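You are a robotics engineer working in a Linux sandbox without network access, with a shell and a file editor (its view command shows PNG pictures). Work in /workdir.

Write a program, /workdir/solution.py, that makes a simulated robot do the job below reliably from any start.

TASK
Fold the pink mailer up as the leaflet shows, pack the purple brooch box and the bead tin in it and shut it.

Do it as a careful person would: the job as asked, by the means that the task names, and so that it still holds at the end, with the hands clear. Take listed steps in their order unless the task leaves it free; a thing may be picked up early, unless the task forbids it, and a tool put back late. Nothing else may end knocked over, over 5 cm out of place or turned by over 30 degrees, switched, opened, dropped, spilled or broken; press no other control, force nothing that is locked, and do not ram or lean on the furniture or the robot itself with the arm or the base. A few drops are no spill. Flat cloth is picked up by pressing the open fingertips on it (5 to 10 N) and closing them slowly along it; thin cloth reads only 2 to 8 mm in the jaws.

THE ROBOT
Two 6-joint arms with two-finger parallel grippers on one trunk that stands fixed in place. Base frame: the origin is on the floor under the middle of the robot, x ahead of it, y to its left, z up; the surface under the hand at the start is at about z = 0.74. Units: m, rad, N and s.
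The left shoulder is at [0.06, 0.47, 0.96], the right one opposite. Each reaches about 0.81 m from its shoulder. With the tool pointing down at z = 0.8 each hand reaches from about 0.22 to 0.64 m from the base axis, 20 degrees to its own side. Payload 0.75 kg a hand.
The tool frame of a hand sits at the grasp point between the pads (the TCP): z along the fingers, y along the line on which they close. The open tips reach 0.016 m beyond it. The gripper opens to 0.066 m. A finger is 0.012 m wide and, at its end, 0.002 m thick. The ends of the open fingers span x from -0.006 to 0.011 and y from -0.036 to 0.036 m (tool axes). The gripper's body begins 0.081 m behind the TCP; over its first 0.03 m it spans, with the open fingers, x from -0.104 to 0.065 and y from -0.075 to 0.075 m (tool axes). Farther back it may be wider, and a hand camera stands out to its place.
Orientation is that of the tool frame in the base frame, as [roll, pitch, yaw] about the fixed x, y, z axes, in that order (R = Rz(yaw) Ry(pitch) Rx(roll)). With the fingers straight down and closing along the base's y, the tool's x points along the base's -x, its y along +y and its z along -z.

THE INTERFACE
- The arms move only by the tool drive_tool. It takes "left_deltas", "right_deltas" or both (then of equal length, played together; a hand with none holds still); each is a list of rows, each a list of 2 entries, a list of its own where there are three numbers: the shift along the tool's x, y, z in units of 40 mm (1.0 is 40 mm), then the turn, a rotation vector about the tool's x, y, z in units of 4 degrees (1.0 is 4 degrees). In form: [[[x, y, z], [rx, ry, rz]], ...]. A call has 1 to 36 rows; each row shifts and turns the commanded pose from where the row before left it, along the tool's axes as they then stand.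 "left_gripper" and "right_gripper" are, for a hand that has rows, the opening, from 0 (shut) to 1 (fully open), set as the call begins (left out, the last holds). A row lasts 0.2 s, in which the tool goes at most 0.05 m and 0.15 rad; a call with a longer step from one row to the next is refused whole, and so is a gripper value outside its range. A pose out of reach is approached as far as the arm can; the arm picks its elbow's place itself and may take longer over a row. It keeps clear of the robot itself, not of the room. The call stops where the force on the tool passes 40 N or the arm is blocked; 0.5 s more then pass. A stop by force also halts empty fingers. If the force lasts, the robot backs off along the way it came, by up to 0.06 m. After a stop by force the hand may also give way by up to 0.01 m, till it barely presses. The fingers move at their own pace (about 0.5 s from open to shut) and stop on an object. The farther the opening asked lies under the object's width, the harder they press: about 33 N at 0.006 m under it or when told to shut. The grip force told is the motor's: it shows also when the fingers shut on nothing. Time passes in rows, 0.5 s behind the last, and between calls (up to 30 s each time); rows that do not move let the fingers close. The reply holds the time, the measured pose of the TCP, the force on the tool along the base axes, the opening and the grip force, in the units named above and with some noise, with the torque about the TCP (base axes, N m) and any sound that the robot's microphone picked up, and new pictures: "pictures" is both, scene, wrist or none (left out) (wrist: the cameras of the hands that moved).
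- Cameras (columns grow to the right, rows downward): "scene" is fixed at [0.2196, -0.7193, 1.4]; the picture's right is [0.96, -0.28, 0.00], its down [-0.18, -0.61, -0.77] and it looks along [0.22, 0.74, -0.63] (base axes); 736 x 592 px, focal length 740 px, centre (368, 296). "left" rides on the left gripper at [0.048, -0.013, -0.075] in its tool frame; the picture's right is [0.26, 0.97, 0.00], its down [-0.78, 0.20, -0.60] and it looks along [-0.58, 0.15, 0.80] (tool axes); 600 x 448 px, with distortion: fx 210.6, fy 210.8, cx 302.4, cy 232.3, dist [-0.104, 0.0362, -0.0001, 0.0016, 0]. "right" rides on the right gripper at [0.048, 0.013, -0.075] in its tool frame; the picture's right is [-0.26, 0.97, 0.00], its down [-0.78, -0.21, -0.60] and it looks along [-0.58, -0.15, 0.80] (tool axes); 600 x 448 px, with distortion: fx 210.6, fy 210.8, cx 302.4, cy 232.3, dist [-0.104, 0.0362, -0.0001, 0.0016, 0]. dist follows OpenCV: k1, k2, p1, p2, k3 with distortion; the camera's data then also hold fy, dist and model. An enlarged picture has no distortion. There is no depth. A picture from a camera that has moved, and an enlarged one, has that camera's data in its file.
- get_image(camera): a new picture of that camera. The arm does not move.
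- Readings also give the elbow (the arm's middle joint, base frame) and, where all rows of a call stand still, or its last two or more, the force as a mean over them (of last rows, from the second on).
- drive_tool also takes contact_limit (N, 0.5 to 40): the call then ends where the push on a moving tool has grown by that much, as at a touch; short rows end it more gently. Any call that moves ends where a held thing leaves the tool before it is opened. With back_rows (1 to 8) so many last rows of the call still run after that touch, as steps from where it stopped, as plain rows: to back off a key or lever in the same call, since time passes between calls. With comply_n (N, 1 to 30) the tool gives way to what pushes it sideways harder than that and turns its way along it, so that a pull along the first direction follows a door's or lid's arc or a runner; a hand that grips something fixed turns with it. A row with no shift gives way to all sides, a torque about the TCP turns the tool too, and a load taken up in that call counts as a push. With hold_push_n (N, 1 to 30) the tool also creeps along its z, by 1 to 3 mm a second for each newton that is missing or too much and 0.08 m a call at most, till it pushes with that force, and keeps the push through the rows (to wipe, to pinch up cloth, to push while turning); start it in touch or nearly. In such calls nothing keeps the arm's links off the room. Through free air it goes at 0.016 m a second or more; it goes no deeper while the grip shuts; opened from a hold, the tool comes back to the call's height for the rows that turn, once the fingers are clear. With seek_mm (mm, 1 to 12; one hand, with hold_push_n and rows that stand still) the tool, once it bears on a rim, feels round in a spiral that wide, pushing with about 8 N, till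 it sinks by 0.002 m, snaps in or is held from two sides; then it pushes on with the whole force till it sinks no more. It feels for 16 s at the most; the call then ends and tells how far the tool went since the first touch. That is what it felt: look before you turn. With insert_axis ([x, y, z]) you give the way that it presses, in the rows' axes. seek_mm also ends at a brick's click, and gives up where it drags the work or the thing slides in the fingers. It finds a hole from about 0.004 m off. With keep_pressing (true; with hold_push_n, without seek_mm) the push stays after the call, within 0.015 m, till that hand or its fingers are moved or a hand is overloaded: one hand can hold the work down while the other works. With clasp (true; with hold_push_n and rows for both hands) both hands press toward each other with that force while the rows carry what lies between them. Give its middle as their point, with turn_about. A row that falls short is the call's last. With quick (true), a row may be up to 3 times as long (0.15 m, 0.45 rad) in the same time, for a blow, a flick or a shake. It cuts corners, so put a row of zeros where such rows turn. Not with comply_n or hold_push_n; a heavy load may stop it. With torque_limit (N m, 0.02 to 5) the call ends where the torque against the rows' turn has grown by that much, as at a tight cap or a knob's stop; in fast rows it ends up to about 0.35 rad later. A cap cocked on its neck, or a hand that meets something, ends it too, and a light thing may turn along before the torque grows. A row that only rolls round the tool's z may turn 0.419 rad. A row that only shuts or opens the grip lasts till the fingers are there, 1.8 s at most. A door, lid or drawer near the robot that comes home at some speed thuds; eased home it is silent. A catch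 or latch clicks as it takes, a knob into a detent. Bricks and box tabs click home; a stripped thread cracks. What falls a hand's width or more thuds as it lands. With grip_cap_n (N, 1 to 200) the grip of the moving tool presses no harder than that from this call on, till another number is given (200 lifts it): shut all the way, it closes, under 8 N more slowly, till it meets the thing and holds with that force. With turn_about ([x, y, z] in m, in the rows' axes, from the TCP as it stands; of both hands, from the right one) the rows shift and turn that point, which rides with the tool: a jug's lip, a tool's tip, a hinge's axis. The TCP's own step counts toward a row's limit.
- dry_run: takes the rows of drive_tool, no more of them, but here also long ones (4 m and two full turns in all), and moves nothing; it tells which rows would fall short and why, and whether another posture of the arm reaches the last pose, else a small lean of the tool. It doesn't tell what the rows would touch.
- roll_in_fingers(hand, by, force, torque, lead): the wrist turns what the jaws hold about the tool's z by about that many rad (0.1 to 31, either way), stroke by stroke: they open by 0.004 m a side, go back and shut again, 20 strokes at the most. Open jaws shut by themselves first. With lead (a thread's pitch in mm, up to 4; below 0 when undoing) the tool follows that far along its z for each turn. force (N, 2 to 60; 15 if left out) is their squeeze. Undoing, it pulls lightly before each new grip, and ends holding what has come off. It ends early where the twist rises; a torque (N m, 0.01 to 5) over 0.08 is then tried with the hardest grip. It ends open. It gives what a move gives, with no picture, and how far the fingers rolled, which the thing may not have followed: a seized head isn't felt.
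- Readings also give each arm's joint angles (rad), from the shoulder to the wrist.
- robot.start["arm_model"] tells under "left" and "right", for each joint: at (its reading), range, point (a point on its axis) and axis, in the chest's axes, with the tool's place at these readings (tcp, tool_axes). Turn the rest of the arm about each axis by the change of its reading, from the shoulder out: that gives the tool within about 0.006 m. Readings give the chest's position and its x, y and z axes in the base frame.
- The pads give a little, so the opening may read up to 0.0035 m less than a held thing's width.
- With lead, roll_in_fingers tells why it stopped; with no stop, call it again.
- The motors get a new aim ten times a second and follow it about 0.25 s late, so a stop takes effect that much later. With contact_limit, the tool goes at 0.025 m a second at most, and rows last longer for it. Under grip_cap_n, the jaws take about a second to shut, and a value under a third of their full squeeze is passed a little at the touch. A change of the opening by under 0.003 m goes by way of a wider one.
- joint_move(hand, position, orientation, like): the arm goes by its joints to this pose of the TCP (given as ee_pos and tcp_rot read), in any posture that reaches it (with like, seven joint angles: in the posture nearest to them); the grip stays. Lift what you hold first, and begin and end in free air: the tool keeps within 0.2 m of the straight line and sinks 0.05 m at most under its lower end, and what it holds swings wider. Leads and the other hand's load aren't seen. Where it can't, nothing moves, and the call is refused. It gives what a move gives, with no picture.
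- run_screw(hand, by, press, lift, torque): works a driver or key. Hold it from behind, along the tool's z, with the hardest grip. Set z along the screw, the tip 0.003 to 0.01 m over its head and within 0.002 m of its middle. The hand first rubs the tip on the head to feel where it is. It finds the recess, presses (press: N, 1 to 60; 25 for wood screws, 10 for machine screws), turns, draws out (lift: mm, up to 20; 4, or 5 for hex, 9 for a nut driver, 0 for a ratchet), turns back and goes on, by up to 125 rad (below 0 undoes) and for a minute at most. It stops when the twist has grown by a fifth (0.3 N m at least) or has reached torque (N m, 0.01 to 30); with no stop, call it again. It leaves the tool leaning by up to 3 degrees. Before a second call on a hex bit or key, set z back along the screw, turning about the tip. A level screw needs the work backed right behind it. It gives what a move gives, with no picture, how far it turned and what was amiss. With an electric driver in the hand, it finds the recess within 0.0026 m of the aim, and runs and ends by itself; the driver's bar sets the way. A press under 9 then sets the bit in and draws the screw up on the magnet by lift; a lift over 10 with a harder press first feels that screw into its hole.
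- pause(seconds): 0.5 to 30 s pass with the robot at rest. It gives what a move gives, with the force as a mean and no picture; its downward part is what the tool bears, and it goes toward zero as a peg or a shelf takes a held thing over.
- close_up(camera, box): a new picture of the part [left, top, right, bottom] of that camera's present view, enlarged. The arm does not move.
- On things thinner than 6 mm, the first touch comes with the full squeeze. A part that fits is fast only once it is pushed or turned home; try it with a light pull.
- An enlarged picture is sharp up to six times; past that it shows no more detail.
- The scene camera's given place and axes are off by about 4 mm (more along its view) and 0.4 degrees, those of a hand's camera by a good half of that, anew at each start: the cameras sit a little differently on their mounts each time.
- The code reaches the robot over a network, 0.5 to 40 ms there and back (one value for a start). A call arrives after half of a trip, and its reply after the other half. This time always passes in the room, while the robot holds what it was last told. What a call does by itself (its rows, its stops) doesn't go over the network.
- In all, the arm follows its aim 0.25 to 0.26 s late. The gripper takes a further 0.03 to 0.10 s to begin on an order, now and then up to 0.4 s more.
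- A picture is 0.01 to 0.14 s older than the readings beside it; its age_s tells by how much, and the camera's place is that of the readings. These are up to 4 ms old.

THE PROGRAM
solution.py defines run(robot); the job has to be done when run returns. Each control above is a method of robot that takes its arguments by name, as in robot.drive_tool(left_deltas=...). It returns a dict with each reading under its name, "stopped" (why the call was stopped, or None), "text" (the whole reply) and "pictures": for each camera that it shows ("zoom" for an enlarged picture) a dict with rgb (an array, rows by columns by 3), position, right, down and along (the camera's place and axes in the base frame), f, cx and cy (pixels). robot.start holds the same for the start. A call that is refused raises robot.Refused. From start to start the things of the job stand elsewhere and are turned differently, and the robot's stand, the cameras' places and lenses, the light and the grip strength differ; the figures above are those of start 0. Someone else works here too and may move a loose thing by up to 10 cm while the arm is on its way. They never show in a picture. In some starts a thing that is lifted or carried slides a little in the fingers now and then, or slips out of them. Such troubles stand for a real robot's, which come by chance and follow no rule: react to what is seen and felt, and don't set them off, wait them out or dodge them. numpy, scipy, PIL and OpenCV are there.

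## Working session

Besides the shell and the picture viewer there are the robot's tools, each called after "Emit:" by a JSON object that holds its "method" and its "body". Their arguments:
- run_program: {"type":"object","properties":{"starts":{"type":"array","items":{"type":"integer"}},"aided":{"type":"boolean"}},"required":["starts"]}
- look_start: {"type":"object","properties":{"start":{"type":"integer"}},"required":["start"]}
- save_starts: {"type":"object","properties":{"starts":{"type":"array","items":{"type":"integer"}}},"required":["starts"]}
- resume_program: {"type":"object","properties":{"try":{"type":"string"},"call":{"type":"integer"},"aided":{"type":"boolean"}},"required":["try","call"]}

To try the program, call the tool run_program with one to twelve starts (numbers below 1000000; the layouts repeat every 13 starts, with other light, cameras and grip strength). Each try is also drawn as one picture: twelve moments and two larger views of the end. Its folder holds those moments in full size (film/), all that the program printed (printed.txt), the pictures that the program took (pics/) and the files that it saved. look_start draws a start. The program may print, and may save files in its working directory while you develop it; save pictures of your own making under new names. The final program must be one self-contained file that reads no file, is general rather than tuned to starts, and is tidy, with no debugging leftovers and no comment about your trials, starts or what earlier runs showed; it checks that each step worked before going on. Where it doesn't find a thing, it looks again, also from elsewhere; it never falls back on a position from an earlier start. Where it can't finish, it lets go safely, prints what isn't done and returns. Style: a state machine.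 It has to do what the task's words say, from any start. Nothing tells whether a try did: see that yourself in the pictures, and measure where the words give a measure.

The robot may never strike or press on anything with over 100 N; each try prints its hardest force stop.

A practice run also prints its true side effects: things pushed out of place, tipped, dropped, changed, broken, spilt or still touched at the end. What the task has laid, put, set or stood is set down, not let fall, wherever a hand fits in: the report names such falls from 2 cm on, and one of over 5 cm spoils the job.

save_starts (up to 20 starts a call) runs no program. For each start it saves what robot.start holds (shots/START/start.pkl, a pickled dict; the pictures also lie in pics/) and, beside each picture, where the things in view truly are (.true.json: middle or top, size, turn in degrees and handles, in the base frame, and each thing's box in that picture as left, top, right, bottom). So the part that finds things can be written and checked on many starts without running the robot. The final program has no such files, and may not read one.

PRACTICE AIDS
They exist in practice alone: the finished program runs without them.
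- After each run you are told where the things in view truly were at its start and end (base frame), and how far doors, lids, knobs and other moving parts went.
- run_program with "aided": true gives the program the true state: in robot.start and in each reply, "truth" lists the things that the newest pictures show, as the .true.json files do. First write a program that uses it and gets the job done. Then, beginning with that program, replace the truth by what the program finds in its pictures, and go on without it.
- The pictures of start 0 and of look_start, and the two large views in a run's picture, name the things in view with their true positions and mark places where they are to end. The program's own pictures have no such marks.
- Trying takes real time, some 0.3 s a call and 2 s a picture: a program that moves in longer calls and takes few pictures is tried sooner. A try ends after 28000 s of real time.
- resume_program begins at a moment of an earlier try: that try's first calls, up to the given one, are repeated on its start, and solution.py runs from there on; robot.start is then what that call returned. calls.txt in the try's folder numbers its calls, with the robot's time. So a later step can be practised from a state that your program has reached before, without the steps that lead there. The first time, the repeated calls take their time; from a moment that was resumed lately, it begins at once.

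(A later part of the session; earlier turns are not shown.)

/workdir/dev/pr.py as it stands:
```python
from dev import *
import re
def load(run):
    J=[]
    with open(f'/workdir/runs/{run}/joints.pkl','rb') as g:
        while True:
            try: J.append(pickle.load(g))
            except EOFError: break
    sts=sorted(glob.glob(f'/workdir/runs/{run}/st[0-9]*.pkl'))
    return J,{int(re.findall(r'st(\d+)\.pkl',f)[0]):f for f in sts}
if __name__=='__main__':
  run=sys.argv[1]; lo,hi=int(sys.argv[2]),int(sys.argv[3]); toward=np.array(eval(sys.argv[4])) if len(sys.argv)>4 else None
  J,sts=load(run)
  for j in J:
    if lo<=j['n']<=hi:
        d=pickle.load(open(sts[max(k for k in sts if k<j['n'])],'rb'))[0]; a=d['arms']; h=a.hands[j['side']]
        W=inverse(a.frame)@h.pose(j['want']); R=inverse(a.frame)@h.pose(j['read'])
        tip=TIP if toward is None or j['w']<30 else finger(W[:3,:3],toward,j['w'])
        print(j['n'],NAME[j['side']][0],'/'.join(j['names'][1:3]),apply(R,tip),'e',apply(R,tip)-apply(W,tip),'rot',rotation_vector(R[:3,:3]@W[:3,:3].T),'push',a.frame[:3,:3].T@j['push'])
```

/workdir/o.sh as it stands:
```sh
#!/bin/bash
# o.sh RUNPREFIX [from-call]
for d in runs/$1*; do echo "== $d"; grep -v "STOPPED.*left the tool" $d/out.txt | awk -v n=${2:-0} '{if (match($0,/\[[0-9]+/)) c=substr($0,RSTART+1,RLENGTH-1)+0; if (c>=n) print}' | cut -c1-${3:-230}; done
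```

```bash
cd /workdir && for s in 9 7 3; do ./o.sh 072_start$s 0 200 | sed -n '/FLAP/,$p' | grep -v "^!!" | head -42; done
```

```text
[224 395s] FLAP -1 @09:59
 [235 418s] pried dM[2 -1 -0] liw=-1 |l [-205 -3 47] e[-0.6 0.6 0.3] w66 |r [24 -7 3] e[-0.3 -0.6 -0.4] w0
 [240 424s] under dM[4 -1 -0] liw=-0 |l [-201 -1 26] e[-15.8 3.2 -0.3] w66 |r [25 -6 2] e[1.1 -0.4 -0.6] w0
 [242 428s] up dM[5 -1 -1] |l [-79 -7 136] e[3.3 -3.4 0.9] w66 |r [26 -6 3] e[2.3 -0.2 -0.2] w0
 [254 444s] look [429 -9 -97] q90 err[1 -1.3 -0.3] lwt=8
[254 444s] FLAP -1 @11:19
 [265 466s] pried dM[1 -1 -0] lwt=13 rwt=-0 |l [-205 -4 47] e[-0.8 0.4 0.5] w66 |r [24 -7 3] e[0.2 -1.4 -0.7] w0
 [270 473s] under dM[1 -1 -0] lwt=13 rwt=-0 |l [-181 -7 28] e[4.4 -3.2 1 ] w66 |r [24 -8 3] e[0.5 -1.5 -0.7] w0
 [272 477s] up dM[1 -1 -0] lbe=86 lfe=86 liw=9 low=73 lwt=25 |l [-80 -5 135] e[1.5 -1.4 0.1] w66 |r [24 -8 3] e[0.5 -1.6 -0.7] w0
 [284 493s] look [428 -9 -97] q90 err[1.5 -0.3 -0.3] low=38 riw=6(-0!)
[284 493s] SIDE_WALL -1 @12:37
 [292 515s] over dM[4 -1 -0] lbe=95 lfe=94 liw=23 low=91 lwt=73 rfe=81 |l [-85 -5 53] e[1.7 -0.3 0.8] w33 |r [25 -7 2] e[0.9 -0.7 -0.6] w0
 [296 520s] 135 dM[5 -1 -1] lbe=92 lfe=92 liw=55 low=90 lwt=83 rfe=81 |l [-85 -6 49] e[1.6 -1.4 -3.9] w33 |r [-58 -6 35] e[-0.4 -0.7 -0.7] w0
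 [299 524s] 180 dM[-10 14 1] lbe=89 lfe=90 liw=80 low=89 lwt=86 rfe=81 |l [-104 3 60] e[-12.1 7.8 -0.6] w33 |r [-89 7 23] e[-1.2 11.9 14.1] w0
 [302 526s] pinned dM[-7 14 3] lbe=91 lfe=91 liw=84 low=90 lwt=80 |l [-99 -1 59] e[-7.7 4 -1 ] w33 |r [-82 5 3] e[6.3 10.2 0.6] w0
 [310 537s] waited dM[-7 14 3] lbe=89 lfe=89 liw=76 low=89 lwt=88 |l [-86 -6 62] e[0.8 -1.1 -0.6] w0 |r [-81 5 3] e[6.9 10.2 0.2] w0
 [314 543s] waited dM[-7 14 3] lbe=89 lfe=89 liw=76 low=89 lwt=88 |l [-86 -5 62] e[0.7 -0.4 -0.6] w0 |r [-81 5 3] e[7 10.2 0.2] w0
 [318 550s] waited dM[-6 14 3] lbe=89 lfe=89 liw=76 low=89 lwt=89 |l [-87 -4 62] e[-0.2 0.6 -0.6] w0 |r [-81 5 3] e[7.2 10.3 0.2] w0
 [322 556s] waited dM[-6 14 3] lbe=89 lfe=89 liw=76 low=89 lwt=89 |l [-87 -5 62] e[0 0.5 -0.5] w0 |r [-81 5 3] e[7.3 10.4 0.2] w0
 [326 563s] waited dM[-6 14 3] lbe=89 lfe=89 liw=76 low=89 lwt=89 |l [-87 -4 62] e[-0 0.8 -0.3] w0 |r [-81 5 3] e[7.4 10.4 0.2] w0
 [338 576s] look [436 21 -97] q94 err[0.4 -0.2 -0.8] lfe=90(82!) low=50 lwt=45(52!) liw=55(48!) rbe=104 rfe=108(81!) riw=1
[338 576s] PLACE 418 @14:45
 [347 596s] slid dM[1 2 -2] lfe=82 liw=48 lwt=52 rbe=83 rfe=81 |l [-15 -30 3] e[2.4 -7.8 -0.3] w0 |r [201 0 3] e[3.2 -0.4 0.1] w0
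 [356 608s] look [421 -0 -91] q94 err[0.6 -0.9 -0.4] lfe=90(82!) lwt=44(52!) liw=55(48!) rbe=84 rfe=79
[356 608s] SIDE_WALL -1 @15:32
 [364 630s] over dM[3 0 -1] lbe=88 low=84 lwt=62 |l [-88 -9 50] e[-1.8 -3.5 -2.9] w33 |r [25 -5 3] e[1.2 1.4 -0.2] w0
 [368 635s] 135 dM[4 -2 -1] lbe=89 liw=75 low=87 lwt=65 |l [-86 -10 49] e[0.2 -4.7 -3.4] w33 |r [-56 -7 31] e[1.8 -1.7 -4.6] w0
 [371 639s] 180 dM[-8 8 -1] lbe=91 liw=90 low=90 lwt=77 |l [-101 0 58] e[-9.1 5.4 -2.3] w34 |r [-87 4 18] e[0.7 8.8 8.7] w0
 [374 642s] pinned dM[-5 8 -0] lbe=90 liw=95 low=90 lwt=74 |l [-98 -2 58] e[-6.2 2.8 -2.2] w33 |r [-84 2 3] e[3.6 6.8 0.5] w0
 [382 652s] waited dM[-4 8 -0] lbe=89 liw=90 low=89 lwt=79 |l [-88 -7 63] e[-1.1 -1.9 -0.2] w0 |r [-83 2 3] e[4.7 6.7 0.3] w0
 [386 658s] waited dM[-3 8 -0] lbe=89 liw=90 low=89 lwt=79 |l [-88 -7 63] e[-0.9 -2.1 -0.2] w0 |r [-83 2 3] e[5 6.6 0.3] w0
 [390 665s] waited dM[-3 8 -0] lbe=89 liw=90 low=89 lwt=79 |l [-88 -7 63] e[-0.6 -2.1 -0.1] w0 |r [-83 2 3] e[5.2 6.7 0.1] w0
 [394 671s] waited dM[-3 8 -0] lbe=89 liw=90 low=89 lwt=79 |l [-87 -7 63] e[-0.2 -1.7 -0.2] w0 |r [-83 2 2] e[5.5 6.9 0.1] w0
 [398 678s] waited dM[-3 8 -0] lbe=89 liw=90 low=89 lwt=79 |l [-87 -7 63] e[-0.4 -1.9 -0.6] w0 |r [-82 2 2] e[5.7 7 0.1] w0
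 [410 691s] look [423 30 -93] q87 err[1.4 -0.4 -0.7] lbe=90(83!) lfe=89(82!) lwt=46(52!) liw=49(55!)
[410 691s] PLACE 418 @17:46
 [419 710s] slid dM[-0 1 -1] lbe=82 lfe=82 liw=54 lwt=52 |l [-16 -25 3] e[0.1 -4.8 -0.3] w0 |r [200 2 3] e[1.3 1.9 0.1] w0
 [428 722s] look [420 1 -90] q93 err[0.4 -0.5 -0.8] lbe=88(82!) lfe=89(82!) lwt=46(52!) liw=56
[428 722s] SIDE_WALL -1 @18:33
 [436 744s] over dM[3 -3 -1] liw=60 low=84 lwt=60 |l [-88 -11 49] e[-1.8 -5.6 -4.2] w33 |r [25 -7 3] e[1.2 -0.8 -0.4] w0
 [440 749s] 135 dM[3 -3 -1] liw=78 low=87 lwt=63 |l [-86 -12 48] e[0.2 -6.6 -4.5] w33 |r [-57 -6 29] e[1.3 -1.3 -6.5] w0
 [443 753s] 180 dM[-6 8 -1] lbe=92 lfe=92 liw=98 low=91 lwt=73 |l [-99 -2 59] e[-7.1 3.2 -1 ] w34 |r [-88 3 16] e[0.3 8.2 6.8] w0
[259 455s] FLAP -1 @11:02
 [270 478s] pried dM[-0 -0 0] lfe=85 |l [-204 -5 45] e[0 -0.9 -0.6] w66 |r [26 -5 2] e[1.9 1.4 -0.1] w0
 [275 484s] under dM[1 -0 0] lfe=85 low=4 lwt=2 |l [-185 -5 26] e[0.2 -1 0.1] w66 |r [27 -4 2] e[2.5 1.5 -0.2] w0
 [277 488s] up dM[1 -0 0] lbe=88 lfe=88 liw=6 low=83 lwt=7 |l [-81 -7 134] e[0.6 -2.8 -1 ] w66 |r [27 -5 2] e[2.5 1.4 -0.1] w0
 [289 504s] look [433 -9 -95] q91 err[0.5 -0.4 0.4] lfe=89 low=43
[289 504s] SIDE_WALL -1 @12:16
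 [297 525s] over dM[1 2 -1] lbe=97 lfe=98 liw=20 low=91 lwt=78 |l [-85 -5 52] e[1.7 -0.1 -0.8] w33 |r [29 -5 2] e[5 1.2 -0.1] w0
 [301 530s] 135 dM[1 1 -1] lbe=95 lfe=95 liw=47 low=91 lwt=85 |l [-85 -7 48] e[1.7 -1.6 -5 ] w33 |r [-55 -4 35] e[2.8 0.8 -0.2] w0
 [304 534s] 180 dM[-9 18 3] lbe=90 liw=75 low=90 lwt=89 |l [-100 -1 58] e[-8.4 4.4 -2.6] w33 |r [-85 8 22] e[3.1 12.6 12.1] w0
 [307 536s] pinned dM[-7 16 4] lbe=92 lfe=92 liw=81 low=90 lwt=83 |l [-97 -4 57] e[-5.1 1.5 -3.4] w33 |r [-79 8 3] e[9.4 12.8 0.2] w0
 [315 547s] waited dM[-6 16 4] lbe=89 liw=74 low=89 lwt=90 |l [-85 -7 61] e[2.2 -1.6 -0.7] w0 |r [-78 8 2] e[9.8 13.2 -0.4] w0
 [319 553s] waited dM[-6 16 4] lbe=89 liw=74 low=89 lwt=90 |l [-84 -6 61] e[2.8 -1.4 -0.8] w0 |r [-78 8 2] e[10.3 13.2 -0.4] w0
 [323 560s] waited dM[-6 16 4] lbe=89 liw=74 low=89 lwt=90 |l [-84 -6 61] e[2.9 -1.2 -1 ] w0 |r [-78 8 2] e[10.5 12.9 -0.3] w0
 [327 566s] waited dM[-5 16 3] lbe=89 liw=73 low=89 lwt=90 |l [-84 -6 61] e[3.2 -0.8 -0.9] w0 |r [-77 8 2] e[10.8 13.1 -0.3] w0
 [331 573s] waited dM[-5 16 3] lbe=89 liw=73 low=89 lwt=90 |l [-83 -6 61] e[3.7 -1 -0.9] w0 |r [-77 8 2] e[11 13.2 -0.3] w0
 [343 586s] look [443 21 -93] q96 err[-0.3 -0.8 0.4] low=51 lwt=51 liw=47
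[343 586s] PLACE 418 @14:26
 [352 607s] slid dM[-2 7 -2] lfe=85 |l [-14 -28 3] e[2.9 -5 0.2] w0 |r [202 -3 3] e[4.8 -1.9 0.1] w0
 [361 619s] look [425 2 -91] q97 err[-0.3 0.1 -0.3]
[361 619s] SIDE_WALL -1 @15:11
 [369 641s] over dM[2 1 -1] lbe=89 liw=53 low=88 lwt=68 |l [-86 -11 46] e[0.3 -5.7 -7 ] w33 |r [28 -4 2] e[4.3 1.5 -0.4] w0
 [373 646s] 135 dM[5 0 -1] lbe=89 liw=69 low=87 lwt=69 |l [-85 -11 45] e[1.7 -6.2 -7.5] w33 |r [-53 -7 31] e[4.7 -2.3 -4.5] w0
 [376 650s] 180 dM[-6 20 4] lbe=90 liw=84 low=90 lwt=82 |l [-96 -0 59] e[-4.6 5 -1.7] w34 |r [-82 8 21] e[5.6 13 11.2] w0
 [379 653s] pinned dM[-3 17 4] lbe=91 liw=88 low=90 lwt=79 |l [-93 -4 58] e[-1.3 1.3 -2.4] w33 |r [-77 7 3] e[11.2 12.2 0.2] w0
[386] STOPPED stopped in row 4 (left hand): the force on the tool passed its limit at 53 N (the readings
 [401 677s] look [445 36 -93] q94 err[-0.3 -0.3 0.3] lbe=85 lwt=47(53!)
[401 677s] PLACE 418 @16:40
 [410 697s] slid dM[-6 11 -2] lfe=85 lwt=53 |l [-19 -17 3] e[-3.7 5.9 -0 ] w0 |r [202 -5 3] e[2.7 -3 -0.1] w0
 [419 709s] look [426 4 -92] q95 err[-0.4 0 -0.2] lbe=81
[419 709s] SIDE_WALL -1 @17:24
 [427 731s] over dM[1 0 -0] lbe=89 liw=57 low=85 lwt=66 |l [-89 -8 46] e[-2.2 -3.2 -6.7] w33 |r [25 -7 2] e[1.2 -1.1 -0.5] w0
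 [431 736s] 135 dM[2 0 -1] lbe=89 liw=72 low=87 lwt=66 |l [-88 -9 46] e[-0.9 -3.6 -7 ] w33 |r [-57 -9 31] e[1.3 -3.8 -4.5] w0
 [434 740s] 180 dM[-7 11 -0] lbe=90 liw=92 low=90 lwt=77 |l [-99 0 59] e[-7.2 5.1 -1.5] w34 |r [-87 3 20] e[1.1 8 10.4] w0
 [437 743s] pinned dM[-3 10 1] lbe=90 liw=102 low=90 lwt=70 |l [-94 -4 59] e[-2.5 0.9 -1.6] w33 |r [-84 -0 2] e[3.5 4.9 0 ] w0
[444] STOPPED stopped in row 4 (left hand): the force on the tool passed its limit at 48 N (the readings
 [459 767s] look [437 44 -97] q94 err[-0.7 0.3 0 ] lbe=89(83!) rbe=102(81!) rfe=107(78!)
[459 767s] PLACE 418 @18:56
 [468 788s] slid dM[-4 7 -2] lbe=83 liw=59 lwt=53 rbe=81 rfe=78 |l [-17 -18 3] e[-2.7 4.3 -0.2] w0 |r [202 -0 3] e[1.6 -0.5 -0.1] w0
 [477 800s] look [424 3 -92] q98 err[-0.6 -0.1 0.2] lbe=89(83!) liw=61 rbe=82 rfe=79
[477 800s] SIDE_WALL -1 @19:45
halted
[277 492s] FLAP -1 @12:18
 [288 514s] pried dM[-0 1 0] rwt=-0 |l [-206 -3 46] e[-1.4 1.1 1.6] w66 |r [25 -8 4] e[0.8 -1.7 -0.3] w0
 [293 520s] under dM[1 2 -1] rwt=-0 |l [-203 2 24] e[-17.4 6 -1 ] w66 |r [26 -7 4] e[2.3 -0.5 -0 ] w0
 [295 524s] up dM[2 3 -2] rwt=-0 |l [-82 -6 136] e[0.1 -2.1 1.7] w66 |r [27 -6 4] e[2.7 -0.3 0 ] w0
 [307 540s] look [426 -4 -93] q92 err[-1.3 0.3 -0.1] lwt=3 rwt=-6(-0!) riw=6(0!)
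[307 540s] FLAP -1 @13:32
 [318 564s] pried dM[-1 1 -0] lwt=7 rwt=-0 |l [-207 -4 45] e[-2.3 0.3 0.6] w66 |r [26 -6 4] e[1.6 -0.4 -0.2] w0
 [323 570s] under dM[-1 1 -0] lwt=10 rwt=-0 |l [-185 -4 26] e[0.4 -0.3 1.3] w66 |r [26 -6 4] e[1.8 -0.5 -0.2] w0
 [325 574s] up dM[-1 1 -0] fw=79 lbe=87 lfe=86 liw=7 low=77 lwt=17 |l [-82 -5 136] e[-0.6 -0.5 1.1] w66 |r [26 -7 4] e[1.8 -0.5 -0.2] w0
 [337 591s] look [427 -4 -94] q91 err[-1.2 0.8 0 ] low=40 rwt=-6(-0!) riw=7(0!)
[337 591s] SIDE_WALL -1 @14:47
 [345 613s] over dM[1 -0 0] lbe=97 lfe=100 liw=18 low=91 lwt=68 |l [-85 -4 55] e[1.6 0.6 2 ] w33 |r [25 -6 4] e[0.8 0 -0.6] w0
 [349 618s] 135 dM[2 -1 0] lbe=94 lfe=94 liw=79 low=91 lwt=61 |l [-86 -5 51] e[0.8 -0.2 -1.7] w32 |r [-58 -7 34] e[-0 -1.5 -1.2] w0
 [352 622s] 180 dM[-6 7 -1] lbe=90 lfe=90 liw=111 low=90 lwt=62 |l [-98 -1 61] e[-6.3 4.3 0.3] w33 |r [-88 2 19] e[0.5 7.2 9.2] w0
 [355 625s] pinned dM[-1 5 1] fw=83 lbe=90 lfe=90 liw=115 low=90 lwt=62 |l [-93 -5 60] e[-1.6 -0.5 -0.5] w32 |r [-87 -3 4] e[1.4 1.6 2 ] w0
[362] STOPPED stopped in row 4 (left hand): the force on the tool passed its limit at 51 N (the readings
 [377 649s] look [432 36 -96] q34/94 err[-1.5 0.2 -0.1] lbe=89(83!) lfe=89(81!) low=50 lwt=45(38!) liw=61(68!) rwt=-7(-0!) riw=7(0!)
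[377 649s] PLACE 418 @16:24
 [386 671s] slid dM[2 7 -0] lbe=82 lfe=81 liw=67 lwt=38 riw=0 rwt=-0 |l [-17 -18 0] e[-1.1 3.7 -0.6] w0 |r [202 2 3] e[2.8 1.2 -0.5] w0
 [395 683s] look [423 -4 -91] q93 err[-0.7 0.7 0.3] lbe=89(82!) lfe=108(81!) liw=70 rwt=-7(-0!) riw=8(0!)
[395 683s] SIDE_WALL -1 @17:15
 [403 704s] over dM[0 -0 0] lfe=88 liw=76 low=85 lwt=44 |l [-88 -8 46] e[-1.6 -2.5 -6.5] w33 |r [25 -6 4] e[0.6 0.3 -0.6] w0
 [407 709s] 135 dM[1 -1 -1] lfe=89 liw=94 low=88 lwt=48 |l [-86 -9 46] e[0.3 -3.5 -6.7] w33 |r [-57 -7 29] e[0.9 -2 -6 ] w0
 [410 713s] 180 dM[0 1 -1] tilt2 lfe=90 liw=120 low=90 lwt=60 |l [-91 -6 61] e[1 -0.6 0.8] w34 |r [-89 -4 11] e[-0.6 0.8 1.1] w0
 [413 716s] pinned dM[-2 1 -1] lfe=90 liw=119 low=90 lwt=61 |l [-93 -6 57] e[-1.6 -0.9 -2.9] w33 |r [-90 -4 5] e[-1.8 0.9 2.2] w0
[420] STOPPED stopped in row 4 (left hand): the force on the tool passed its limit at 50 N (the readings
 [435 740s] look [427 41 -97] q36/97 err[-0.9 0.1 0.5] lbe=90(83!) lfe=89(81!) liw=66 rwt=-6(-0!) riw=7(0!)
[435 740s] PLACE 418 @18:51
 [444 762s] slid dM[3 7 -0] lbe=82 lfe=81 liw=70 lwt=38 riw=0 rwt=-0 |l [-15 -19 0] e[-0.4 2.7 -0.4] w0 |r [204 3 3] e[4.2 1.7 0.1] w0
 [453 774s] look [423 -4 -90] q97 err[-1.2 0.5 -0 ] lbe=90(82!) lfe=108(81!) lwt=38 liw=71 rfe=72(80!) rwt=-6(-0!) riw=9(0!)
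[453 774s] SIDE_WALL -1 @19:47
 [461 796s] over dM[-0 2 -1] lfe=88 liw=78 low=85 lwt=44 rfe=80 rwt=-0 |l [-89 -7 45] e[-2.2 -1.7 -7.3] w33 |r [25 -5 4] e[1.4 1.2 -0.3] w0
 [465 801s] 135 dM[-0 1 -1] lfe=89 liw=94 low=88 lwt=46 rfe=80 |l [-87 -8 45] e[-0.2 -2.7 -7.7] w33 |r [-57 -7 30] e[1.5 -2.1 -5.2] w0
 [468 805s] 180 dM[-2 5 -0] lfe=90 liw=119 low=90 lwt=57 rfe=80 |l [-94 -6 58] e[-2.3 -0.8 -2 ] w33 |r [-87 -4 7] e[0.7 0.8 -2.5] w0
 [471 807s] pinned dM[-2 5 -0] lfe=90 liw=119 low=90 lwt=59 rfe=80 |l [-94 -6 57] e[-2.1 -1.4 -3.3] w33 |r [-89 -5 4] e[-1.3 0.2 2 ] w0
 [479]>> heard: click, click
 [479 818s] waited dM[-1 5 -0] bw=84 lfe=90 liw=91 low=90 lwt=89 rfe=80 |l [-88 -5 61] e[-0.9 -0.4 -2 ] w0 |r [-89 -5 4] e[-0.7 -0.2 1.8] w0
 [491 831s] look [427 -6 -90] q94 err[-1.4 0.4 -0.3] bw=84 lfe=89 low=88 lwt=83(89!) liw=98(91!) rfe=75(80!) rwt=-7(-0!) riw=9(0!)
[491 831s] FLAP 1 @21:22
 [502 853s] pried dM[1 1 1] liw=91 lwt=89 rfe=80 riw=-1 rwt=-1 |l [-25 -7 -1] e[-0.8 -1.1 0.1] w0 |r [203 -3 46] e[-1.2 0.8 -0.2] w66
[507] STOPPED stopped in row 4 (right hand): the force on the tool passed its limit at 40 N (the reading
 [522 875s] look [427 -8 -90] q94 err[-1.4 1 0.7] lwt=83(89!) liw=98(91!) rwt=-9(-1!) riw=8(-1!)
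```

```bash
cd /workdir; p(){ awk -v a=$2 -v b=$3 '$1>=a && $1<=b' runs/$1/log.txt | sed 's/ q\[[^]]*\]//g'; }; echo s3; p 072_start3 357 364; p 072_start3 474 480; echo s7; p 072_start7 309 316; p 072_start7 382 387; echo s9; p 072_start9 304 314; echo s5; p 072_start5 320 327; cd dev;  python pr.py 072_start12 245 256 "(1,0,0)" | grep -v " r "; python pr.py 072_start7 264 275 "(1,0,0)" | grep -v " r "; python pr.py 072_start5 344 354 "(-1,0,0)" | grep -v " l "; cd ..; p 072_start12 245 256
```

```text
s3
357 626s l p[411 109 88] F[ 7 -5 -8] w32.4 | r p[418 75 21] F[ 0 1 18] w0.0
358 627s l p[409 105 98] F[ 2 -2 -8] w0.0 | r p[418 75 21] F[ 2 1 19] w0.0
359 628s l p[405 86 90] F[-6 4 4] w0.0 | r p[418 75 21] F[ 1 0 18] w0.0
360 629s l p[406 87 79] F[-8 5 7] w0.0 | r p[418 75 21] F[ 2 1 19] w0.0
361 630s l p[406 86 79] F[-6 4 19] w0.0 | r p[418 75 21] F[ 2 1 19] w0.0
362 632s l p[407 83 83] F[1 1 3] w0.0 | r p[418 75 22] F[0 1 1] w0.0
363 633s l p[407 84 83] F[-1 1 4] w0.0 | r p[418 75 22] F[0 0 0] w0.0
364 634s l p[398 123 97] F[ 7 -5 -8] w0.0 | r p[418 75 22] F[0 1 1] w0.0
474 810s l p[400 103 96] F[ 4 -1 -7] w0.1 | r p[409 78 21] F[ 1 0 19] w0.0
475 810s l p[400 85 90] F[-5 5 4] w0.1 | r p[409 78 21] F[ 2 1 20] w0.0
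476 812s l p[400 86 80] F[-3 4 7] w0.1 | r p[409 78 21] F[ 1 1 18] w0.0
477 813s l p[400 86 80] F[-2 4 19] w0.1 | r p[409 78 21] F[ 2 1 19] w0.0
478 814s l p[400 85 79] F[-2 3 38] w0.1 | r p[409 78 21] F[ 2 2 19] w0.0
479 818s l p[400 84 77] F[-2 -1 34] w0.1 | r p[409 78 21] F[ 1 0 20] w0.0
s7
309 538s l p[437 113 77] F[ 9 -5 -10] w32.5 | r p[441 61 11] F[ 3 -1 20] w0.1
310 539s l p[436 109 88] F[ 4 -2 -8] w0.0 | r p[441 61 11] F[ 3 -2 18] w0.1
311 539s l p[433 90 81] F[-8 5 5] w0.0 | r p[441 61 11] F[ 3 -1 20] w0.1
312 541s l p[434 91 70] F[-6 6 7] w0.0 | r p[441 61 11] F[ 3 -1 19] w0.1
313 542s l p[434 90 69] F[-4 6 20] w0.0 | r p[441 61 11] F[ 4 0 18] w0.1
314 543s l p[434 90 68] F[-4 8 37] w0.0 | r p[441 61 11] F[ 9 5 16] w0.1
315 547s l p[435 91 68] F[-5 7 37] w0.0 | r p[441 61 10] F[ 8 4 18] w0.1
382 655s l p[419 120 86] F[ 1 1 -8] w0.0 | r p[427 70 11] F[ 6 3 18] w0.0
383 656s l p[417 102 80] F[-8 5 5] w0.0 | r p[427 70 11] F[ 6 4 17] w0.0
384 657s l p[418 102 70] F[-8 6 8] w0.0 | r p[427 70 11] F[ 6 3 17] w0.0
385 658s l p[418 102 70] F[-4 6 21] w0.0 | r p[427 70 11] F[ 8 4 17] w0.0
386 660s l p[418 100 75] F[-3 1 4] w0.0 | r p[427 70 11] F[3 4 1] w0.0
387 661s l p[418 99 74] F[-4 2 4] w0.0 | r p[427 70 11] F[3 4 0] w0.0
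s9
304 528s l p[446 116 89] F[ 8 -4 -8] w32.9 | r p[436 64 18] F[ 5 2 18] w0.0
305 529s l p[444 112 98] F[ 1 0 -8] w0.0 | r p[436 64 18] F[ 6 2 18] w0.0
306 530s l p[441 92 91] F[-7 4 5] w0.0 | r p[436 64 18] F[ 5 3 17] w0.0
307 531s l p[442 93 78] F[-6 4 5] w0.0 | r p[436 64 18] F[ 6 2 18] w0.0
308 532s l p[442 92 78] F[-1 2 15] w0.0 | r p[436 63 18] F[ 6 4 18] w0.0
309 533s l p[442 92 77] F[-6 6 36] w0.0 | r p[436 63 18] F[ 6 3 17] w0.0
310 537s l p[442 92 77] F[-6 6 36] w0.0 | r p[436 63 18] F[ 6 2 18] w0.0
312 538s l p[442 92 78] F[-2 0 4] w0.0 | r p[436 63 18] F[ 3 -2 19] w0.0
313 540s l p[443 92 77] F[-3 4 35] w0.0 | r p[436 63 18] F[ 4 1 19] w0.0
314 543s l p[443 92 77] F[-2 2 34] w0.0 | r p[436 63 18] F[ 4 -1 19] w0.0
s5
320 559s l p[416 123 73] F[ 9 -5 -9] w32.8 | r p[427 75 18] F[ 1 2 18] w0.0
321 560s l p[415 118 83] F[ 4 -2 -9] w0.0 | r p[427 75 18] F[ 2 2 19] w0.0
322 561s l p[412 99 77] F[-7 5 4] w0.0 | r p[427 75 18] F[ 2 1 19] w0.0
323 562s l p[412 99 69] F[-4 4 8] w0.0 | r p[427 74 18] F[ 3 3 17] w0.0
324 564s l p[412 99 68] F[-5 3 18] w0.0 | r p[427 74 18] F[ 3 2 18] w0.0
325 565s l p[413 98 68] F[-3 4 34] w0.0 | r p[427 74 18] F[ 1 2 18] w0.0
326 568s l p[413 98 67] F[-2 1 35] w0.0 | r p[427 74 18] F[ 3 2 19] w0.0
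245 l travel/pry [-167.    -6.2   58.9] e [ 0.8 -2.2 -0.6] rot [-0.1  0.2  0.1] push [0. 0. 0.]
246 l land/pry [-165.4   -5.4   21.5] e [ 2.3 -1.4 -1.5] rot [-0.  -0.1 -0. ] push [0. 0. 0.]
247 l land/pry [-166.7   -6.7   14.1] e [ 1.2 -2.7 -0.9] rot [-0.3 -0.1  0.1] push [ 0.  0. -3.]
248 l work/pry [-159.    -3.6   14.2] e [1.8 0.5 0.5] rot [-0.3 -0.   1.3] push [ 9.   0.  -5.5]
249 l work/pry [-133.2  -14.4   64.4] e [ 17.6 -10.4  -1.3] rot [ 0.1 -0.5 -1.4] push [ 5.9  0.  -1.2]
251 l work/pry [-171.2   -4.4   53.1] e [ 1.  -0.4 -0.2] rot [-0.1 -0.2  0. ] push [0. 0. 0.]
253 l travel/scoop [-195.5   -5.3   97.3] e [ 2.6 -1.3 -1.8] rot [-0.3  0.  -0.1] push [0. 0. 0.]
254 l land/scoop [-189.2   -4.9   57. ] e [ 1.8 -0.9 -1.5] rot [-0.4 -0.1  0.3] push [0. 0. 0.]
255 l land/scoop [-190.5   -4.5   49.6] e [ 0.9 -0.5 -0.6] rot [-0.8 -0.2  0.7] push [ 0.  0. -3.]
264 l travel/pry [-169.4   -8.1   59. ] e [-1.5 -4.1 -0.4] rot [0.1 0.5 0.3] push [0. 0. 0.]
265 l land/pry [-166.7   -7.3   23.7] e [ 1.2 -3.3  0.7] rot [-0.2  0.   0.1] push [0. 0. 0.]
266 l land/pry [-167.2   -7.7   13.5] e [ 0.8 -3.7 -1.5] rot [-0.2  0.1  0.1] push [ 0.  0. -3.]
267 l work/pry [-159.4   -7.6   13.4] e [ 1.6 -3.6  0.1] rot [-0.2  0.   1. ] push [ 9.  -0.  -5.5]
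268 l work/pry [-146.4   -8.2   63.5] e [ 4.5 -4.2 -1.8] rot [ 0.1  0.2 -0.3] push [ 5.9 -0.  -1.2]
270 l work/pry [-172.4   -4.8   52.3] e [ 0.  -0.8 -0.7] rot [0.3 0.1 0.1] push [0. 0. 0.]
272 l travel/scoop [-196.7   -5.7   98.3] e [ 1.5 -1.7 -0.6] rot [ 0.1  0.2 -0.1] push [0. 0. 0.]
273 l land/scoop [-189.3   -7.    58.2] e [ 1.9 -3.  -0.2] rot [-0.1  0.1  0.1] push [0. 0. 0.]
274 l land/scoop [-189.3   -6.3   49.5] e [ 1.9 -2.3 -0.9] rot [-0.5  0.1  0.3] push [ 0.  0. -3.]
275 l work/scoop [-162.9   -4.6   50.4] e [ 0.1 -0.6  0.2] rot [-0.4 -0.1  0.5] push [ 1.5 -0.   0. ]
344 r land/pry [164.9  -3.2  24.9] e [-3.   0.8  1.9] rot [0.  0.2 0.1] push [0. 0. 0.]
345 r land/pry [166.8  -5.4  14.3] e [-1.2 -1.4 -0.7] rot [-0.3 -0.  -0.2] push [ 0.  0. -3.]
346 r work/pry [161.1  -3.7  14.1] e [0.2 0.3 0. ] rot [-0.3 -0.1 -1. ] push [-9.  -0.  -5.5]
347 r work/pry [137.6 -10.8  67.3] e [-13.2  -6.8   1.3] rot [0.3 0.7 1.2] push [-5.9 -0.  -1.2]
349 r work/pry [170.2  -1.6  54.4] e [-2.1  2.4  0.7] rot [-0.1  0.2 -0.2] push [0. 0. 0.]
351 r travel/scoop [195.6  -3.6  99.6] e [-2.5  0.4  0.6] rot [-0.2  0.1 -0.2] push [0. 0. 0.]
352 r land/scoop [190.   -3.4  59.9] e [-1.1  0.6  1.5] rot [-0.2 -0.  -0.2] push [0. 0. 0.]
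353 r land/scoop [191.1  -3.9  50.5] e [-0.2  0.1  0.2] rot [-0.3 -0.1 -0.3] push [ 0.  0. -3.]
245 434s l p[426 210 70] F[-8 5 2] w66.2 | r p[404 -32 17] F[ 0 0 18] w0.0
246 435s l p[427 208 33] F[ 2 -1 4] w66.2 | r p[404 -32 17] F[-1 -1 18] w0.0
247 436s l p[426 210 26] F[-5 2 11] w65.9 | r p[404 -32 17] F[ 0 0 17] w0.0
248 438s l p[428 202 26] F[-8 14 14] w66.0 | r p[404 -32 16] F[-1 -5 14] w0.0
249 440s l p[416 177 75] F[-1 -1 -7] w66.0 | r p[404 -32 17] F[-1 -4 14] w0.0
250 442s l p[417 177 77] F[ 2 -2 -7] w66.0 | r p[404 -32 17] F[ 0 -5 13] w0.0
251 443s l p[429 214 64] F[ 9 -5 -2] w66.0 | r p[404 -32 17] F[-1 0 18] w0.0
253 445s l p[433 234 91] F[ 8 -3 -7] w66.0 | r p[404 -32 17] F[-1 1 18] w0.0
254 446s l p[434 228 51] F[-6 3 4] w66.0 | r p[404 -32 17] F[ 0 1 19] w0.0
255 448s l p[434 229 44] F[-9 6 14] w65.0 | r p[404 -32 17] F[ 2 3 19] w0.0
256 449s l p[441 223 45] F[ 2 -2 1] w65.6 | r p[403 -32 17] F[-1 -1 1] w0.0
```

```bash
cd /workdir && sed -n '/def on_flap/,/def carry_to/p' src_0535/p6_steps.py; for r in 064 065 066; do ./o.sh $r 0 190 | sed -n '/SIDE_WALL/,$p' | grep -v "^!!" | head -16; done
```

```text
    def on_flap(side, outer, roll, panel, reach, v=-33):
        """A point on the outside of a side flap, `reach` from its pair of top creases."""
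        top = np.interp(roll, (0, 80, 180), (0, 60, 90))
        pose = folded({("outer", side): outer, ("top", side): top, ("inner", side): roll - top})[panel, side]
        return apply(pose, (side * (INNER_ROOT + reach if panel == "inner" else TOP_ROOT - reach), v, 0))

    def raise_flap(self, side):
        """Brings a side flap up and over with one finger, so that it stays standing."""
        arms, way = self.arms, side * U
        root, length = np.array([side * HALF_WIDTH, -4, 0]), INNER_TIP - HALF_WIDTH
        axes = tool(leaning(side, 48) - 0.2 * V, -V)
        tip = finger(axes, way)
        if apply(folded(self.angles)["inner", side], (side * INNER_TIP, 0, 0))[2] < 16:
            self.pry(side, root + 64.4 * way, way, length - 64.4, -V, 55)
        self.scoop(side, root, way, length - 4, axes)
        shapes = (5, 20), (16, 22), (30, 28), (45, 42), (58, 60), (68, 78)
        path = [at(self.on_flap(side, *shape, "inner", 46, -4), axes, tip) for shape in shapes]
        self.work(side, path, -way, step=10)
        arms.wait(4)
        self.work(side, [place(12 * Z) @ path[-1], place(125 * way + 35 * Z) @ path[-1]], NO_PUSH)
        self.angles.update(flap(side, 42, 60))

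    def roll_flap(self, side):
        """Pinches the flap over the ears till its tabs are home."""
        arms, way = self.arms, side * U
        axes = tool(leaning(side, 56) - 0.2 * V, -V)
        tip = finger(axes, Z)
        self.travel({side: at((side * 195, -33, 103), axes, tip)}, grip={side: OPEN})
        shapes = (46, 31), (60, 38), (72, 46), (82, 55)
        self.work(side, [at(self.on_flap(side, *shape, "inner", 51), axes, tip) for shape in shapes], -way, step=10)
        for roll, depth, reach, down in ((68, 22, 47, 2), (82, 22, 39, 2), (95, 20, 30, 2), (108, 18, 23, 2),
                                         (120, 17, 19, 2), (134, 19, 21, 5), (148, 24, 25, 5)):
            outer, inner = self.on_flap(side, 89, roll, "outer", depth), self.on_flap(side, 89, roll, "inner", reach)
            pose = at((outer + inner) / 2, tool(side * unit(np.cross(V, inner - outer)) - 0.2 * V, -V))
            self.work(side, pose, -way - down * Z, step=8, grip={side: min(OPEN, np.linalg.norm(inner - outer) - 1)})

        def pinch(width, lean, down, opening, **options):
            pose = at((side * (99.7 - width / 2), -33, 26), tool(leaning(side, lean) - 0.2 * V, -V))
            self.work(side, pose, -down * Z, step=5, swing=3, grip={side: opening}, **options)

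        pinch(21, 0, 4, 21)
        pinch(10, 8, 0, 5, stay=2)
        pinch(10, -5, 8, 7, stay=2)
        pinch(10, 0, 0, 26, stay=1)
        self.rise(side, height=85)
        self.angles.update({("outer", side): 90, ("top", side): 80, ("inner", side): 100,
                            ("back ear", side): 90, ("front ear", side): 90})

    def seat_flap(self, side):
        """Presses on top of a rolled side wall."""
        arms, spot = self.arms, (side * 92, -12)
        axes = tool(Z + 0.1 * side * U - 0.25 * V, -V)
        arms.move({side: at((*spot, 85), axes)}, grip={side: 0}, stay=2)
        level = self.land(side, spot, axes, 66)
        for force in 8, 14:
            arms.move({side: at((*spot, level - 1), axes)}, push={side: -force * Z}, stay=3)
        self.note(f'seated {level:.1f}')
        self.rise(side, height=90)

    def fold_side(self, side):
        self.hold(-side, (-side * 24, -18), leaning(-side, 21))
        if self.angles["outer", side] < 30:
            self.raise_flap(side)
            self.note('raised')
        self.roll_flap(side)
        self.seat_flap(side)
        self.let_go(-side, (-side * 10, 0, 85))

    def carry_to(self, x):
[260 429s] SIDE_WALL -1 @41:43
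 [269 444s] pried dM[1 -0 -1] liw=51 low=7 lwt=14 |l [-152 -10 52] e[14.8 -5.7 -2.7] w66 |r [27 -19 4] e[3.1 -0.8 -0.3] w0
 [280 465s] raised dM[1 -0 -1] liw=33 lwt=3 |l [-181 -5 149] e[2 -0.8 -1.2] w66 |r [27 -19 4] e[3.4 -0.9 -0.4] w0
 [286 471s] roll 68 dM[2 -0 -1] lbe=91 lfe=92 liw=60 low=90 lwt=14 |l [-77 -33 61] e[-1.5 -0.1 -2 ] w66 |r [27 -19 4] e[3.4 -0.8 -0.4] w0
 [290 472s] roll 82 dM[2 -0 -1] lbe=94 lfe=96 liw=71 low=91 lwt=15 |l [-79 -31 57] e[-0.9 1.8 0 ] w55 |r [28 -19 4] e[3.6 -0.8 -0.4] w0
 [294 474s] roll 95 dM[2 -0 -1] lbe=95 lfe=97 liw=84 low=91 lwt=15 |l [-82 -30 55] e[-0.3 2.8 1.2] w42 |r [28 -19 3] e[4 -0.7 -0.6] w0
 [298 475s] roll 108 dM[2 -0 -1] lbe=90 lfe=90 liw=95 low=90 lwt=12 |l [-86 -29 54] e[-0.3 3.7 2 ] w32 |r [28 -18 3] e[4.3 -0.5 -0.6] w0
 [303 478s] roll 120 dM[3 1 -1] lbe=89 lfe=89 liw=123 low=88 lwt=10 |l [-90 -32 49] e[-1.9 1 -2.1] w27 |r [28 -18 3] e[4.2 -0.2 -0.6] w0
 [307 479s] roll 134 dM[3 1 -1] lbe=90 lfe=90 liw=131 low=90 lwt=11 |l [-89 -35 43] e[-0.6 -2 -4.2] w24 |r [28 -18 3] e[4.3 -0.1 -0.6] w0
 [311 481s] roll 148 dM[2 1 -1] lbe=90 lfe=90 liw=132 low=90 lwt=18 |l [-89 -36 37] e[-0.1 -3.3 -3.8] w22 |r [28 -18 3] e[4.2 -0.1 -0.6] w0
 [316 485s] pinch 21 0 dM[2 1 -1] lbe=90 lfe=90 liw=124 low=90 lwt=33 |l [-91 -38 22] e[-1.5 -4.9 -4.4] w22 |r [28 -18 3] e[3.8 -0.1 -0.6] w0
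 [320 487s] pinch 10 8 dM[2 1 -1] lbe=90 lfe=90 liw=122 low=90 lwt=58 |l [-94 -38 22] e[0.3 -4.7 -3.7] w10 |r [28 -18 3] e[4.1 -0 -0.7] w0
 [324 490s] pinch 10 -5 dM[1 -0 -0] lbe=90 lfe=90 liw=119 low=90 lwt=60 |l [-96 -40 22] e[-1.3 -7.2 -3.9] w9 |r [27 -19 3] e[3.2 -0.7 -0.7] w0
 [328 491s] pinch 10 0 dM[1 -0 -0] lbe=90 lfe=90 liw=116 low=90 lwt=46 |l [-93 -36 27] e[1.8 -3.1 1.1] w26 |r [27 -19 3] e[3.2 -0.9 -0.7] w0
 [337 499s] seated 67.1 dM[1 -0 -0] lbe=81 liw=86 low=46 lwt=33 |l [-97 -12 67] e[-5.4 0 0.5] w0 |r [27 -19 3] e[3.1 -0.9 -0.8] w0
 [352 514s] look [431 -8 -95] q94 err[1.2 -0.3 0 ] lfe=89(84!) low=45 lwt=42(31!) liw=61(75!)
[294 485s] SIDE_WALL -1 @55:13
 [303 500s] pried dM[0 1 0] liw=28 low=10 lwt=27 |l [-157 -8 52] e[9.6 -4.2 -0.7] w66 |r [25 -18 4] e[1 -0.1 0.1] w0
 [314 521s] raised dM[0 1 0] liw=13 lwt=13 |r [25 -18 4] e[0.7 -0 -0.2] w0
 [320 527s] roll 68 dM[0 1 0] lbe=98 lfe=105 liw=28 low=92 lwt=35 |l [-77 -34 66] e[-1.6 -0.7 2.4] w66 |r [25 -18 4] e[0.8 -0 -0.3] w0
 [324 529s] roll 82 dM[1 1 0] lbe=96 lfe=101 liw=29 low=92 lwt=46 |l [-79 -32 61] e[-1.1 1 3.9] w55 |r [25 -18 4] e[0.9 -0 -0.2] w0
 [328 530s] roll 95 dM[1 1 0] lbe=97 lfe=99 liw=28 low=91 lwt=56 |l [-83 -31 58] e[-0.9 1.6 4.7] w43 |r [25 -18 4] e[1 0 -0.1] w0
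 [332 532s] roll 108 dM[1 1 0] lbe=98 lfe=97 liw=29 low=91 lwt=64 |l [-86 -31 57] e[-0 1.6 4.8] w32 |r [25 -18 4] e[1.1 0 -0.2] w0
 [336 534s] roll 120 dM[1 1 0] lbe=99 lfe=99 liw=34 low=91 lwt=67 |l [-87 -31 56] e[1.1 1.7 4.6] w28 |r [25 -18 4] e[1 0 -0.2] w0
 [342 537s] roll 134 dM[2 3 -1] lbe=89 liw=87 low=88 lwt=59 |l [-90 -36 42] e[-1.5 -2.7 -5.3] w24 |r [25 -17 4] e[1.2 1.4 0.1] w0
 [346 539s] roll 148 dM[2 3 -1] lbe=89 liw=99 low=89 lwt=58 |l [-90 -38 34] e[-1.1 -4.9 -7.1] w21 |r [25 -17 4] e[1.3 1.4 -0 ] w0
 [350 541s] pinch 21 0 dM[3 3 -1] lbe=89 liw=107 low=89 lwt=57 |l [-90 -36 21] e[-0.6 -3.1 -4.8] w21 |r [25 -17 4] e[1.3 1.2 -0 ] w0
 [354 543s] pinch 10 8 dM[3 3 -1] lbe=90 liw=120 low=90 lwt=59 |l [-94 -36 20] e[0.7 -3 -5.6] w10 |r [26 -17 4] e[1.7 1.2 -0.1] w0
 [358 546s] pinch 10 -5 dM[2 2 0] lbe=90 liw=119 low=90 lwt=61 |l [-95 -39 19] e[-0.1 -5.6 -6.7] w9 |r [25 -18 4] e[1.5 0.1 -0.1] w0
 [362 547s] pinch 10 0 dM[2 2 0] lbe=90 liw=110 low=89 lwt=54 |l [-92 -36 23] e[2.2 -3.2 -2.7] w26 |r [25 -18 4] e[1.5 -0 -0.1] w0
 [371 555s] seated 65.3 dM[2 1 0] bw=84 liw=80 low=49 lwt=38 |l [-94 -11 64] e[-1.8 0.7 0 ] w0 |r [26 -18 4] e[1.6 0.1 -0.2] w0
 [386 570s] look [439 -23 -94] q96 err[0.3 -0.2 0.6] low=47 lwt=44(35!) liw=56(68!) rfe=80
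[260 429s] SIDE_WALL -1 @10:51
 [269 445s] pried dM[1 -0 -1] liw=51 low=7 lwt=13 |l [-152 -10 53] e[14.7 -5.9 -1.9] w66 |r [26 -7 2] e[2.2 -1.4 -0.5] w0
 [280 464s] raised dM[2 -1 -1] liw=26 lwt=2 |l [-207 -5 145] e[1.9 -1 0 ] w66 |r [27 -8 2] e[2.9 -1.9 -0.5] w0
 [285 469s] up dM[2 -1 -1] lbe=92 lfe=92 liw=47 low=91 lwt=12 |l [-79 -7 68] e[2.4 -1.5 0.7] w66 |r [27 -8 2] e[2.9 -1.8 -0.5] w0
 [290 473s] over dM[3 -0 -2] lbe=89 lfe=89 liw=117 low=89 lwt=15 |l [-91 -5 44] e[0.3 -0.1 -2.3] w36 |r [28 -7 2] e[3.5 -0.7 -0.5] w0
 [296 478s] 140 dM[3 -0 -2] tilt1 lbe=89 lfe=90 liw=127 low=89 lwt=14 |l [-92 -5 44] e[0 -0.2 -2.4] w35 |r [-58 -1 29] e[2.2 -2.8 -3.4] w0
 [300 481s] 180 dM[2 6 1] tilt5 lbe=90 lfe=90 liw=123 low=90 lwt=51 |l [-95 -3 43] e[-3.2 1.7 -3.4] w34 |r [-84 3 16] e[3.9 0.9 -2.7] w0
 [304 483s] pressed dM[2 6 1] tilt4 lbe=90 lfe=90 liw=120 low=90 lwt=60 |l [-93 -4 41] e[-1.5 0.8 -5.2] w35 |r [-88 -2 15] e[-0.2 -4.3 -3.7] w0
 [316 494s] look [441 -8 -90] q92 err[1.5 -0.4 -0.6] lfe=90(84!) low=52 lwt=46(29!) liw=56(74!)
[316 494s] SIDE_WALL -1 @13:31
 [322 513s] up dM[2 -1 -1] lbe=90 liw=74 low=90 lwt=29 rfe=81 |l [-80 -8 66] e[2.2 -2.8 -1.5] w66 |r [26 -7 2] e[2.1 -0.6 -0.4] w0
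 [327 516s] over dM[4 1 -2] liw=101 low=87 lwt=38 rfe=80 |l [-91 -9 44] e[0.6 -3.6 -2.5] w34 |r [28 -5 2] e[4 1.3 -0.6] w0
 [333 521s] 140 dM[6 3 -2] tilt2 liw=105 low=88 lwt=41 rfe=80 |l [-90 -8 44] e[1.4 -3.4 -2.5] w35 |r [-60 -3 28] e[0.8 -4.8 -3.9] w0
 [337 524s] 180 dM[3 8 -1] tilt13 lbe=90 liw=119 low=90 lwt=60 rfe=80 |l [-96 -4 40] e[-4.2 1.2 -6.6] w33 |r [-89 1 21] e[-1 -0.8 2.1] w0
 [341 527s] pressed dM[-3 7 -1] tilt17 lbe=90 liw=117 low=90 lwt=59 rfe=80 |l [-97 -7 30] e[-5.7 -1.6 -16.2] w34 |r [-89 -2 14] e[-1.1 -3.7 -4.5] w0
 [361 547s] look [442 6 -94] q98 err[1.2 -1 -0.3] lbe=109(84!) lwt=37(32!) liw=62(74!)
```

```bash
cd /workdir && for s in 2 3 5 7 9 12; do ./o.sh 072_start$s 0 170 | sed '/FLAP/,$d' | grep -E "^\[|^!!|look|survey|hover|==" | sed 's/ @.*//' | awk '{printf "%s\n",$0}' | cut -c1-150 | grep -vE "look.*q(8[5-9]|9[0-9]) err[^!]*$"; done
```

```text
== runs/072_start2
[0 0s] SURVEY
 [33 51s] survey minshare 0.88 D[-0.8 -2.2 -0.1] [-0.4 0 -0.2 1.6 -2 -3.4][-5.1 -0.2 -1.2] [-0.4 0.1 -0.1 0.9 0.7 1 ][1 -1 -0.6]
[40 61s] CLEAR brooch box
 [42 68s] hover brooch box 0.86 [481 295 132] err[1.5 0.3 -0.9]
[56 87s] CLEAR bead tin
 [58 94s] hover bead tin 0.77 [531 -305 16] err[-0.9 2.4 0.1]
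!! Trying to move the things clear of the blank: the bead tin is not square between the jaws.
[73 115s] CLEAR bead tin
 [75 122s] hover bead tin 0.83 [615 -279 16] err[-0.9 2.5 0.1]
[89 142s] PLACE 306
[107 174s] BACK_WALL
[164 266s] FRONT_WALL
[205 324s] EARS -1
[231 383s] PLACE 418
[249 414s] EARS 1
 [275 474s] look [421 4 -91] q91 err[-0 -0.5 0.2] fw=82 rbe=81 rfe=80 riw=5(0!)
== runs/072_start3
[0 0s] SURVEY
 [33 52s] survey minshare 0.88 D[10 -1.9 -0.5] [-0.7 0.2 -0.3 4.2 -4.4 3.1][-5.1 3.5 -2 ] [-0.1 0.3 -0.2 -2 0.3 2.8][3.5 1.4 -0.6]
[40 61s] CLEAR brooch box
 [42 67s] hover brooch box 0.73 [255 350 50] err[0.6 -0.5 -0.5]
[56 87s] CLEAR bead tin
 [58 93s] hover bead tin 0.89 [290 -282 162] err[-1.3 -0.2 -0.5]
[72 114s] PLACE 306
[90 145s] BACK_WALL
[147 238s] FRONT_WALL
[188 297s] EARS -1
 [214 356s] look [443 -24 -107] q75/94 err[-1.1 1 -0.2] lbe=84 lfe=10
[214 356s] PLACE 418
[232 391s] EARS -1
[251 432s] EARS 1
 [277 492s] look [424 -1 -92] q92 err[-1.1 1.1 0.1] bw=81 rbe=81 rfe=83 riw=6(0!)
== runs/072_start5
[0 0s] SURVEY
 [33 51s] survey minshare 0.9 D[1 -2.2 0.2] [-0.1 0 -0.1 1.8 0.9 -1.9][5.2 -0.5 0.1] [0.8 -0 0.4 -3.3 -0.9 0.1][-1.6 -0.4 0.3]
[40 61s] CLEAR brooch box
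 [42 69s] hover brooch box 0.86 [348 314 -48] err[2 0.1 0.8]
[56 91s] CLEAR bead tin
 [58 100s] hover bead tin 0.79 [498 -259 -98] err[-2.2 -2.5 -0.2]
[72 123s] PLACE 306
[90 157s] BACK_WALL
[147 249s] FRONT_WALL
[188 308s] EARS -1
[214 368s] EARS 1
== runs/072_start7
[0 0s] SURVEY
 [33 51s] survey minshare 0.82 D[-0.2 0.4 0.2] [-0.2 -0.1 0.4 0 1.1 -5.6][2.3 -1 -0.4] [-0.5 0 -0.2 2.3 -1.6 2.6][-5.8 -3.5 -0.7]
[40 62s] CLEAR bead tin
 [42 69s] hover bead tin 0.85 [532 -257 14] err[0.2 0.8 -0.2]
[56 90s] PLACE 306
[74 123s] BACK_WALL
!! Trying to raise the back wall: the wing is not between the jaws.
[109 182s] BACK_WALL
[166 275s] FRONT_WALL
[207 334s] EARS -1
[233 395s] EARS 1
== runs/072_start9
[0 0s] SURVEY
 [33 52s] survey minshare 0.81 D[2 1.4 -0.5] [0.8 0.3 -0.4 -1.6 -1.5 2.4][-4.8 1.3 -0.3] [-0.1 -0 0.2 -0.3 0.6 -1.9][3.4 1.7 -0.2]
[40 63s] CLEAR bead tin
 [42 68s] hover bead tin 0.91 [432 -247 128] err[3.2 0.9 0.5]
[56 88s] PLACE 306
[74 122s] BACK_WALL
[131 215s] FRONT_WALL
[172 274s] EARS -1
[198 334s] EARS 1
== runs/072_start12
[0 0s] SURVEY
 [33 51s] survey minshare 0.81 D[7.1 1.1 0.1] [0.4 0.2 -0.4 -1.9 -1.7 1.5][-1.1 -2.7 -1.9] [0.1 0.4 -0.7 -0.3 -2.3 0.8][-2.5 0.6 -0.4]
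[40 61s] CLEAR brooch box
 [42 67s] hover brooch box 0.86 [367 312 104] err[-0.5 0.8 -0.1]
[56 86s] CLEAR bead tin
 [58 94s] hover bead tin 0.54 [467 -243 -22] err[-2 -1.4 -1.1]
[72 115s] PLACE 306
[90 149s] BACK_WALL
[147 241s] FRONT_WALL
[188 300s] EARS -1
[214 360s] EARS 1
```

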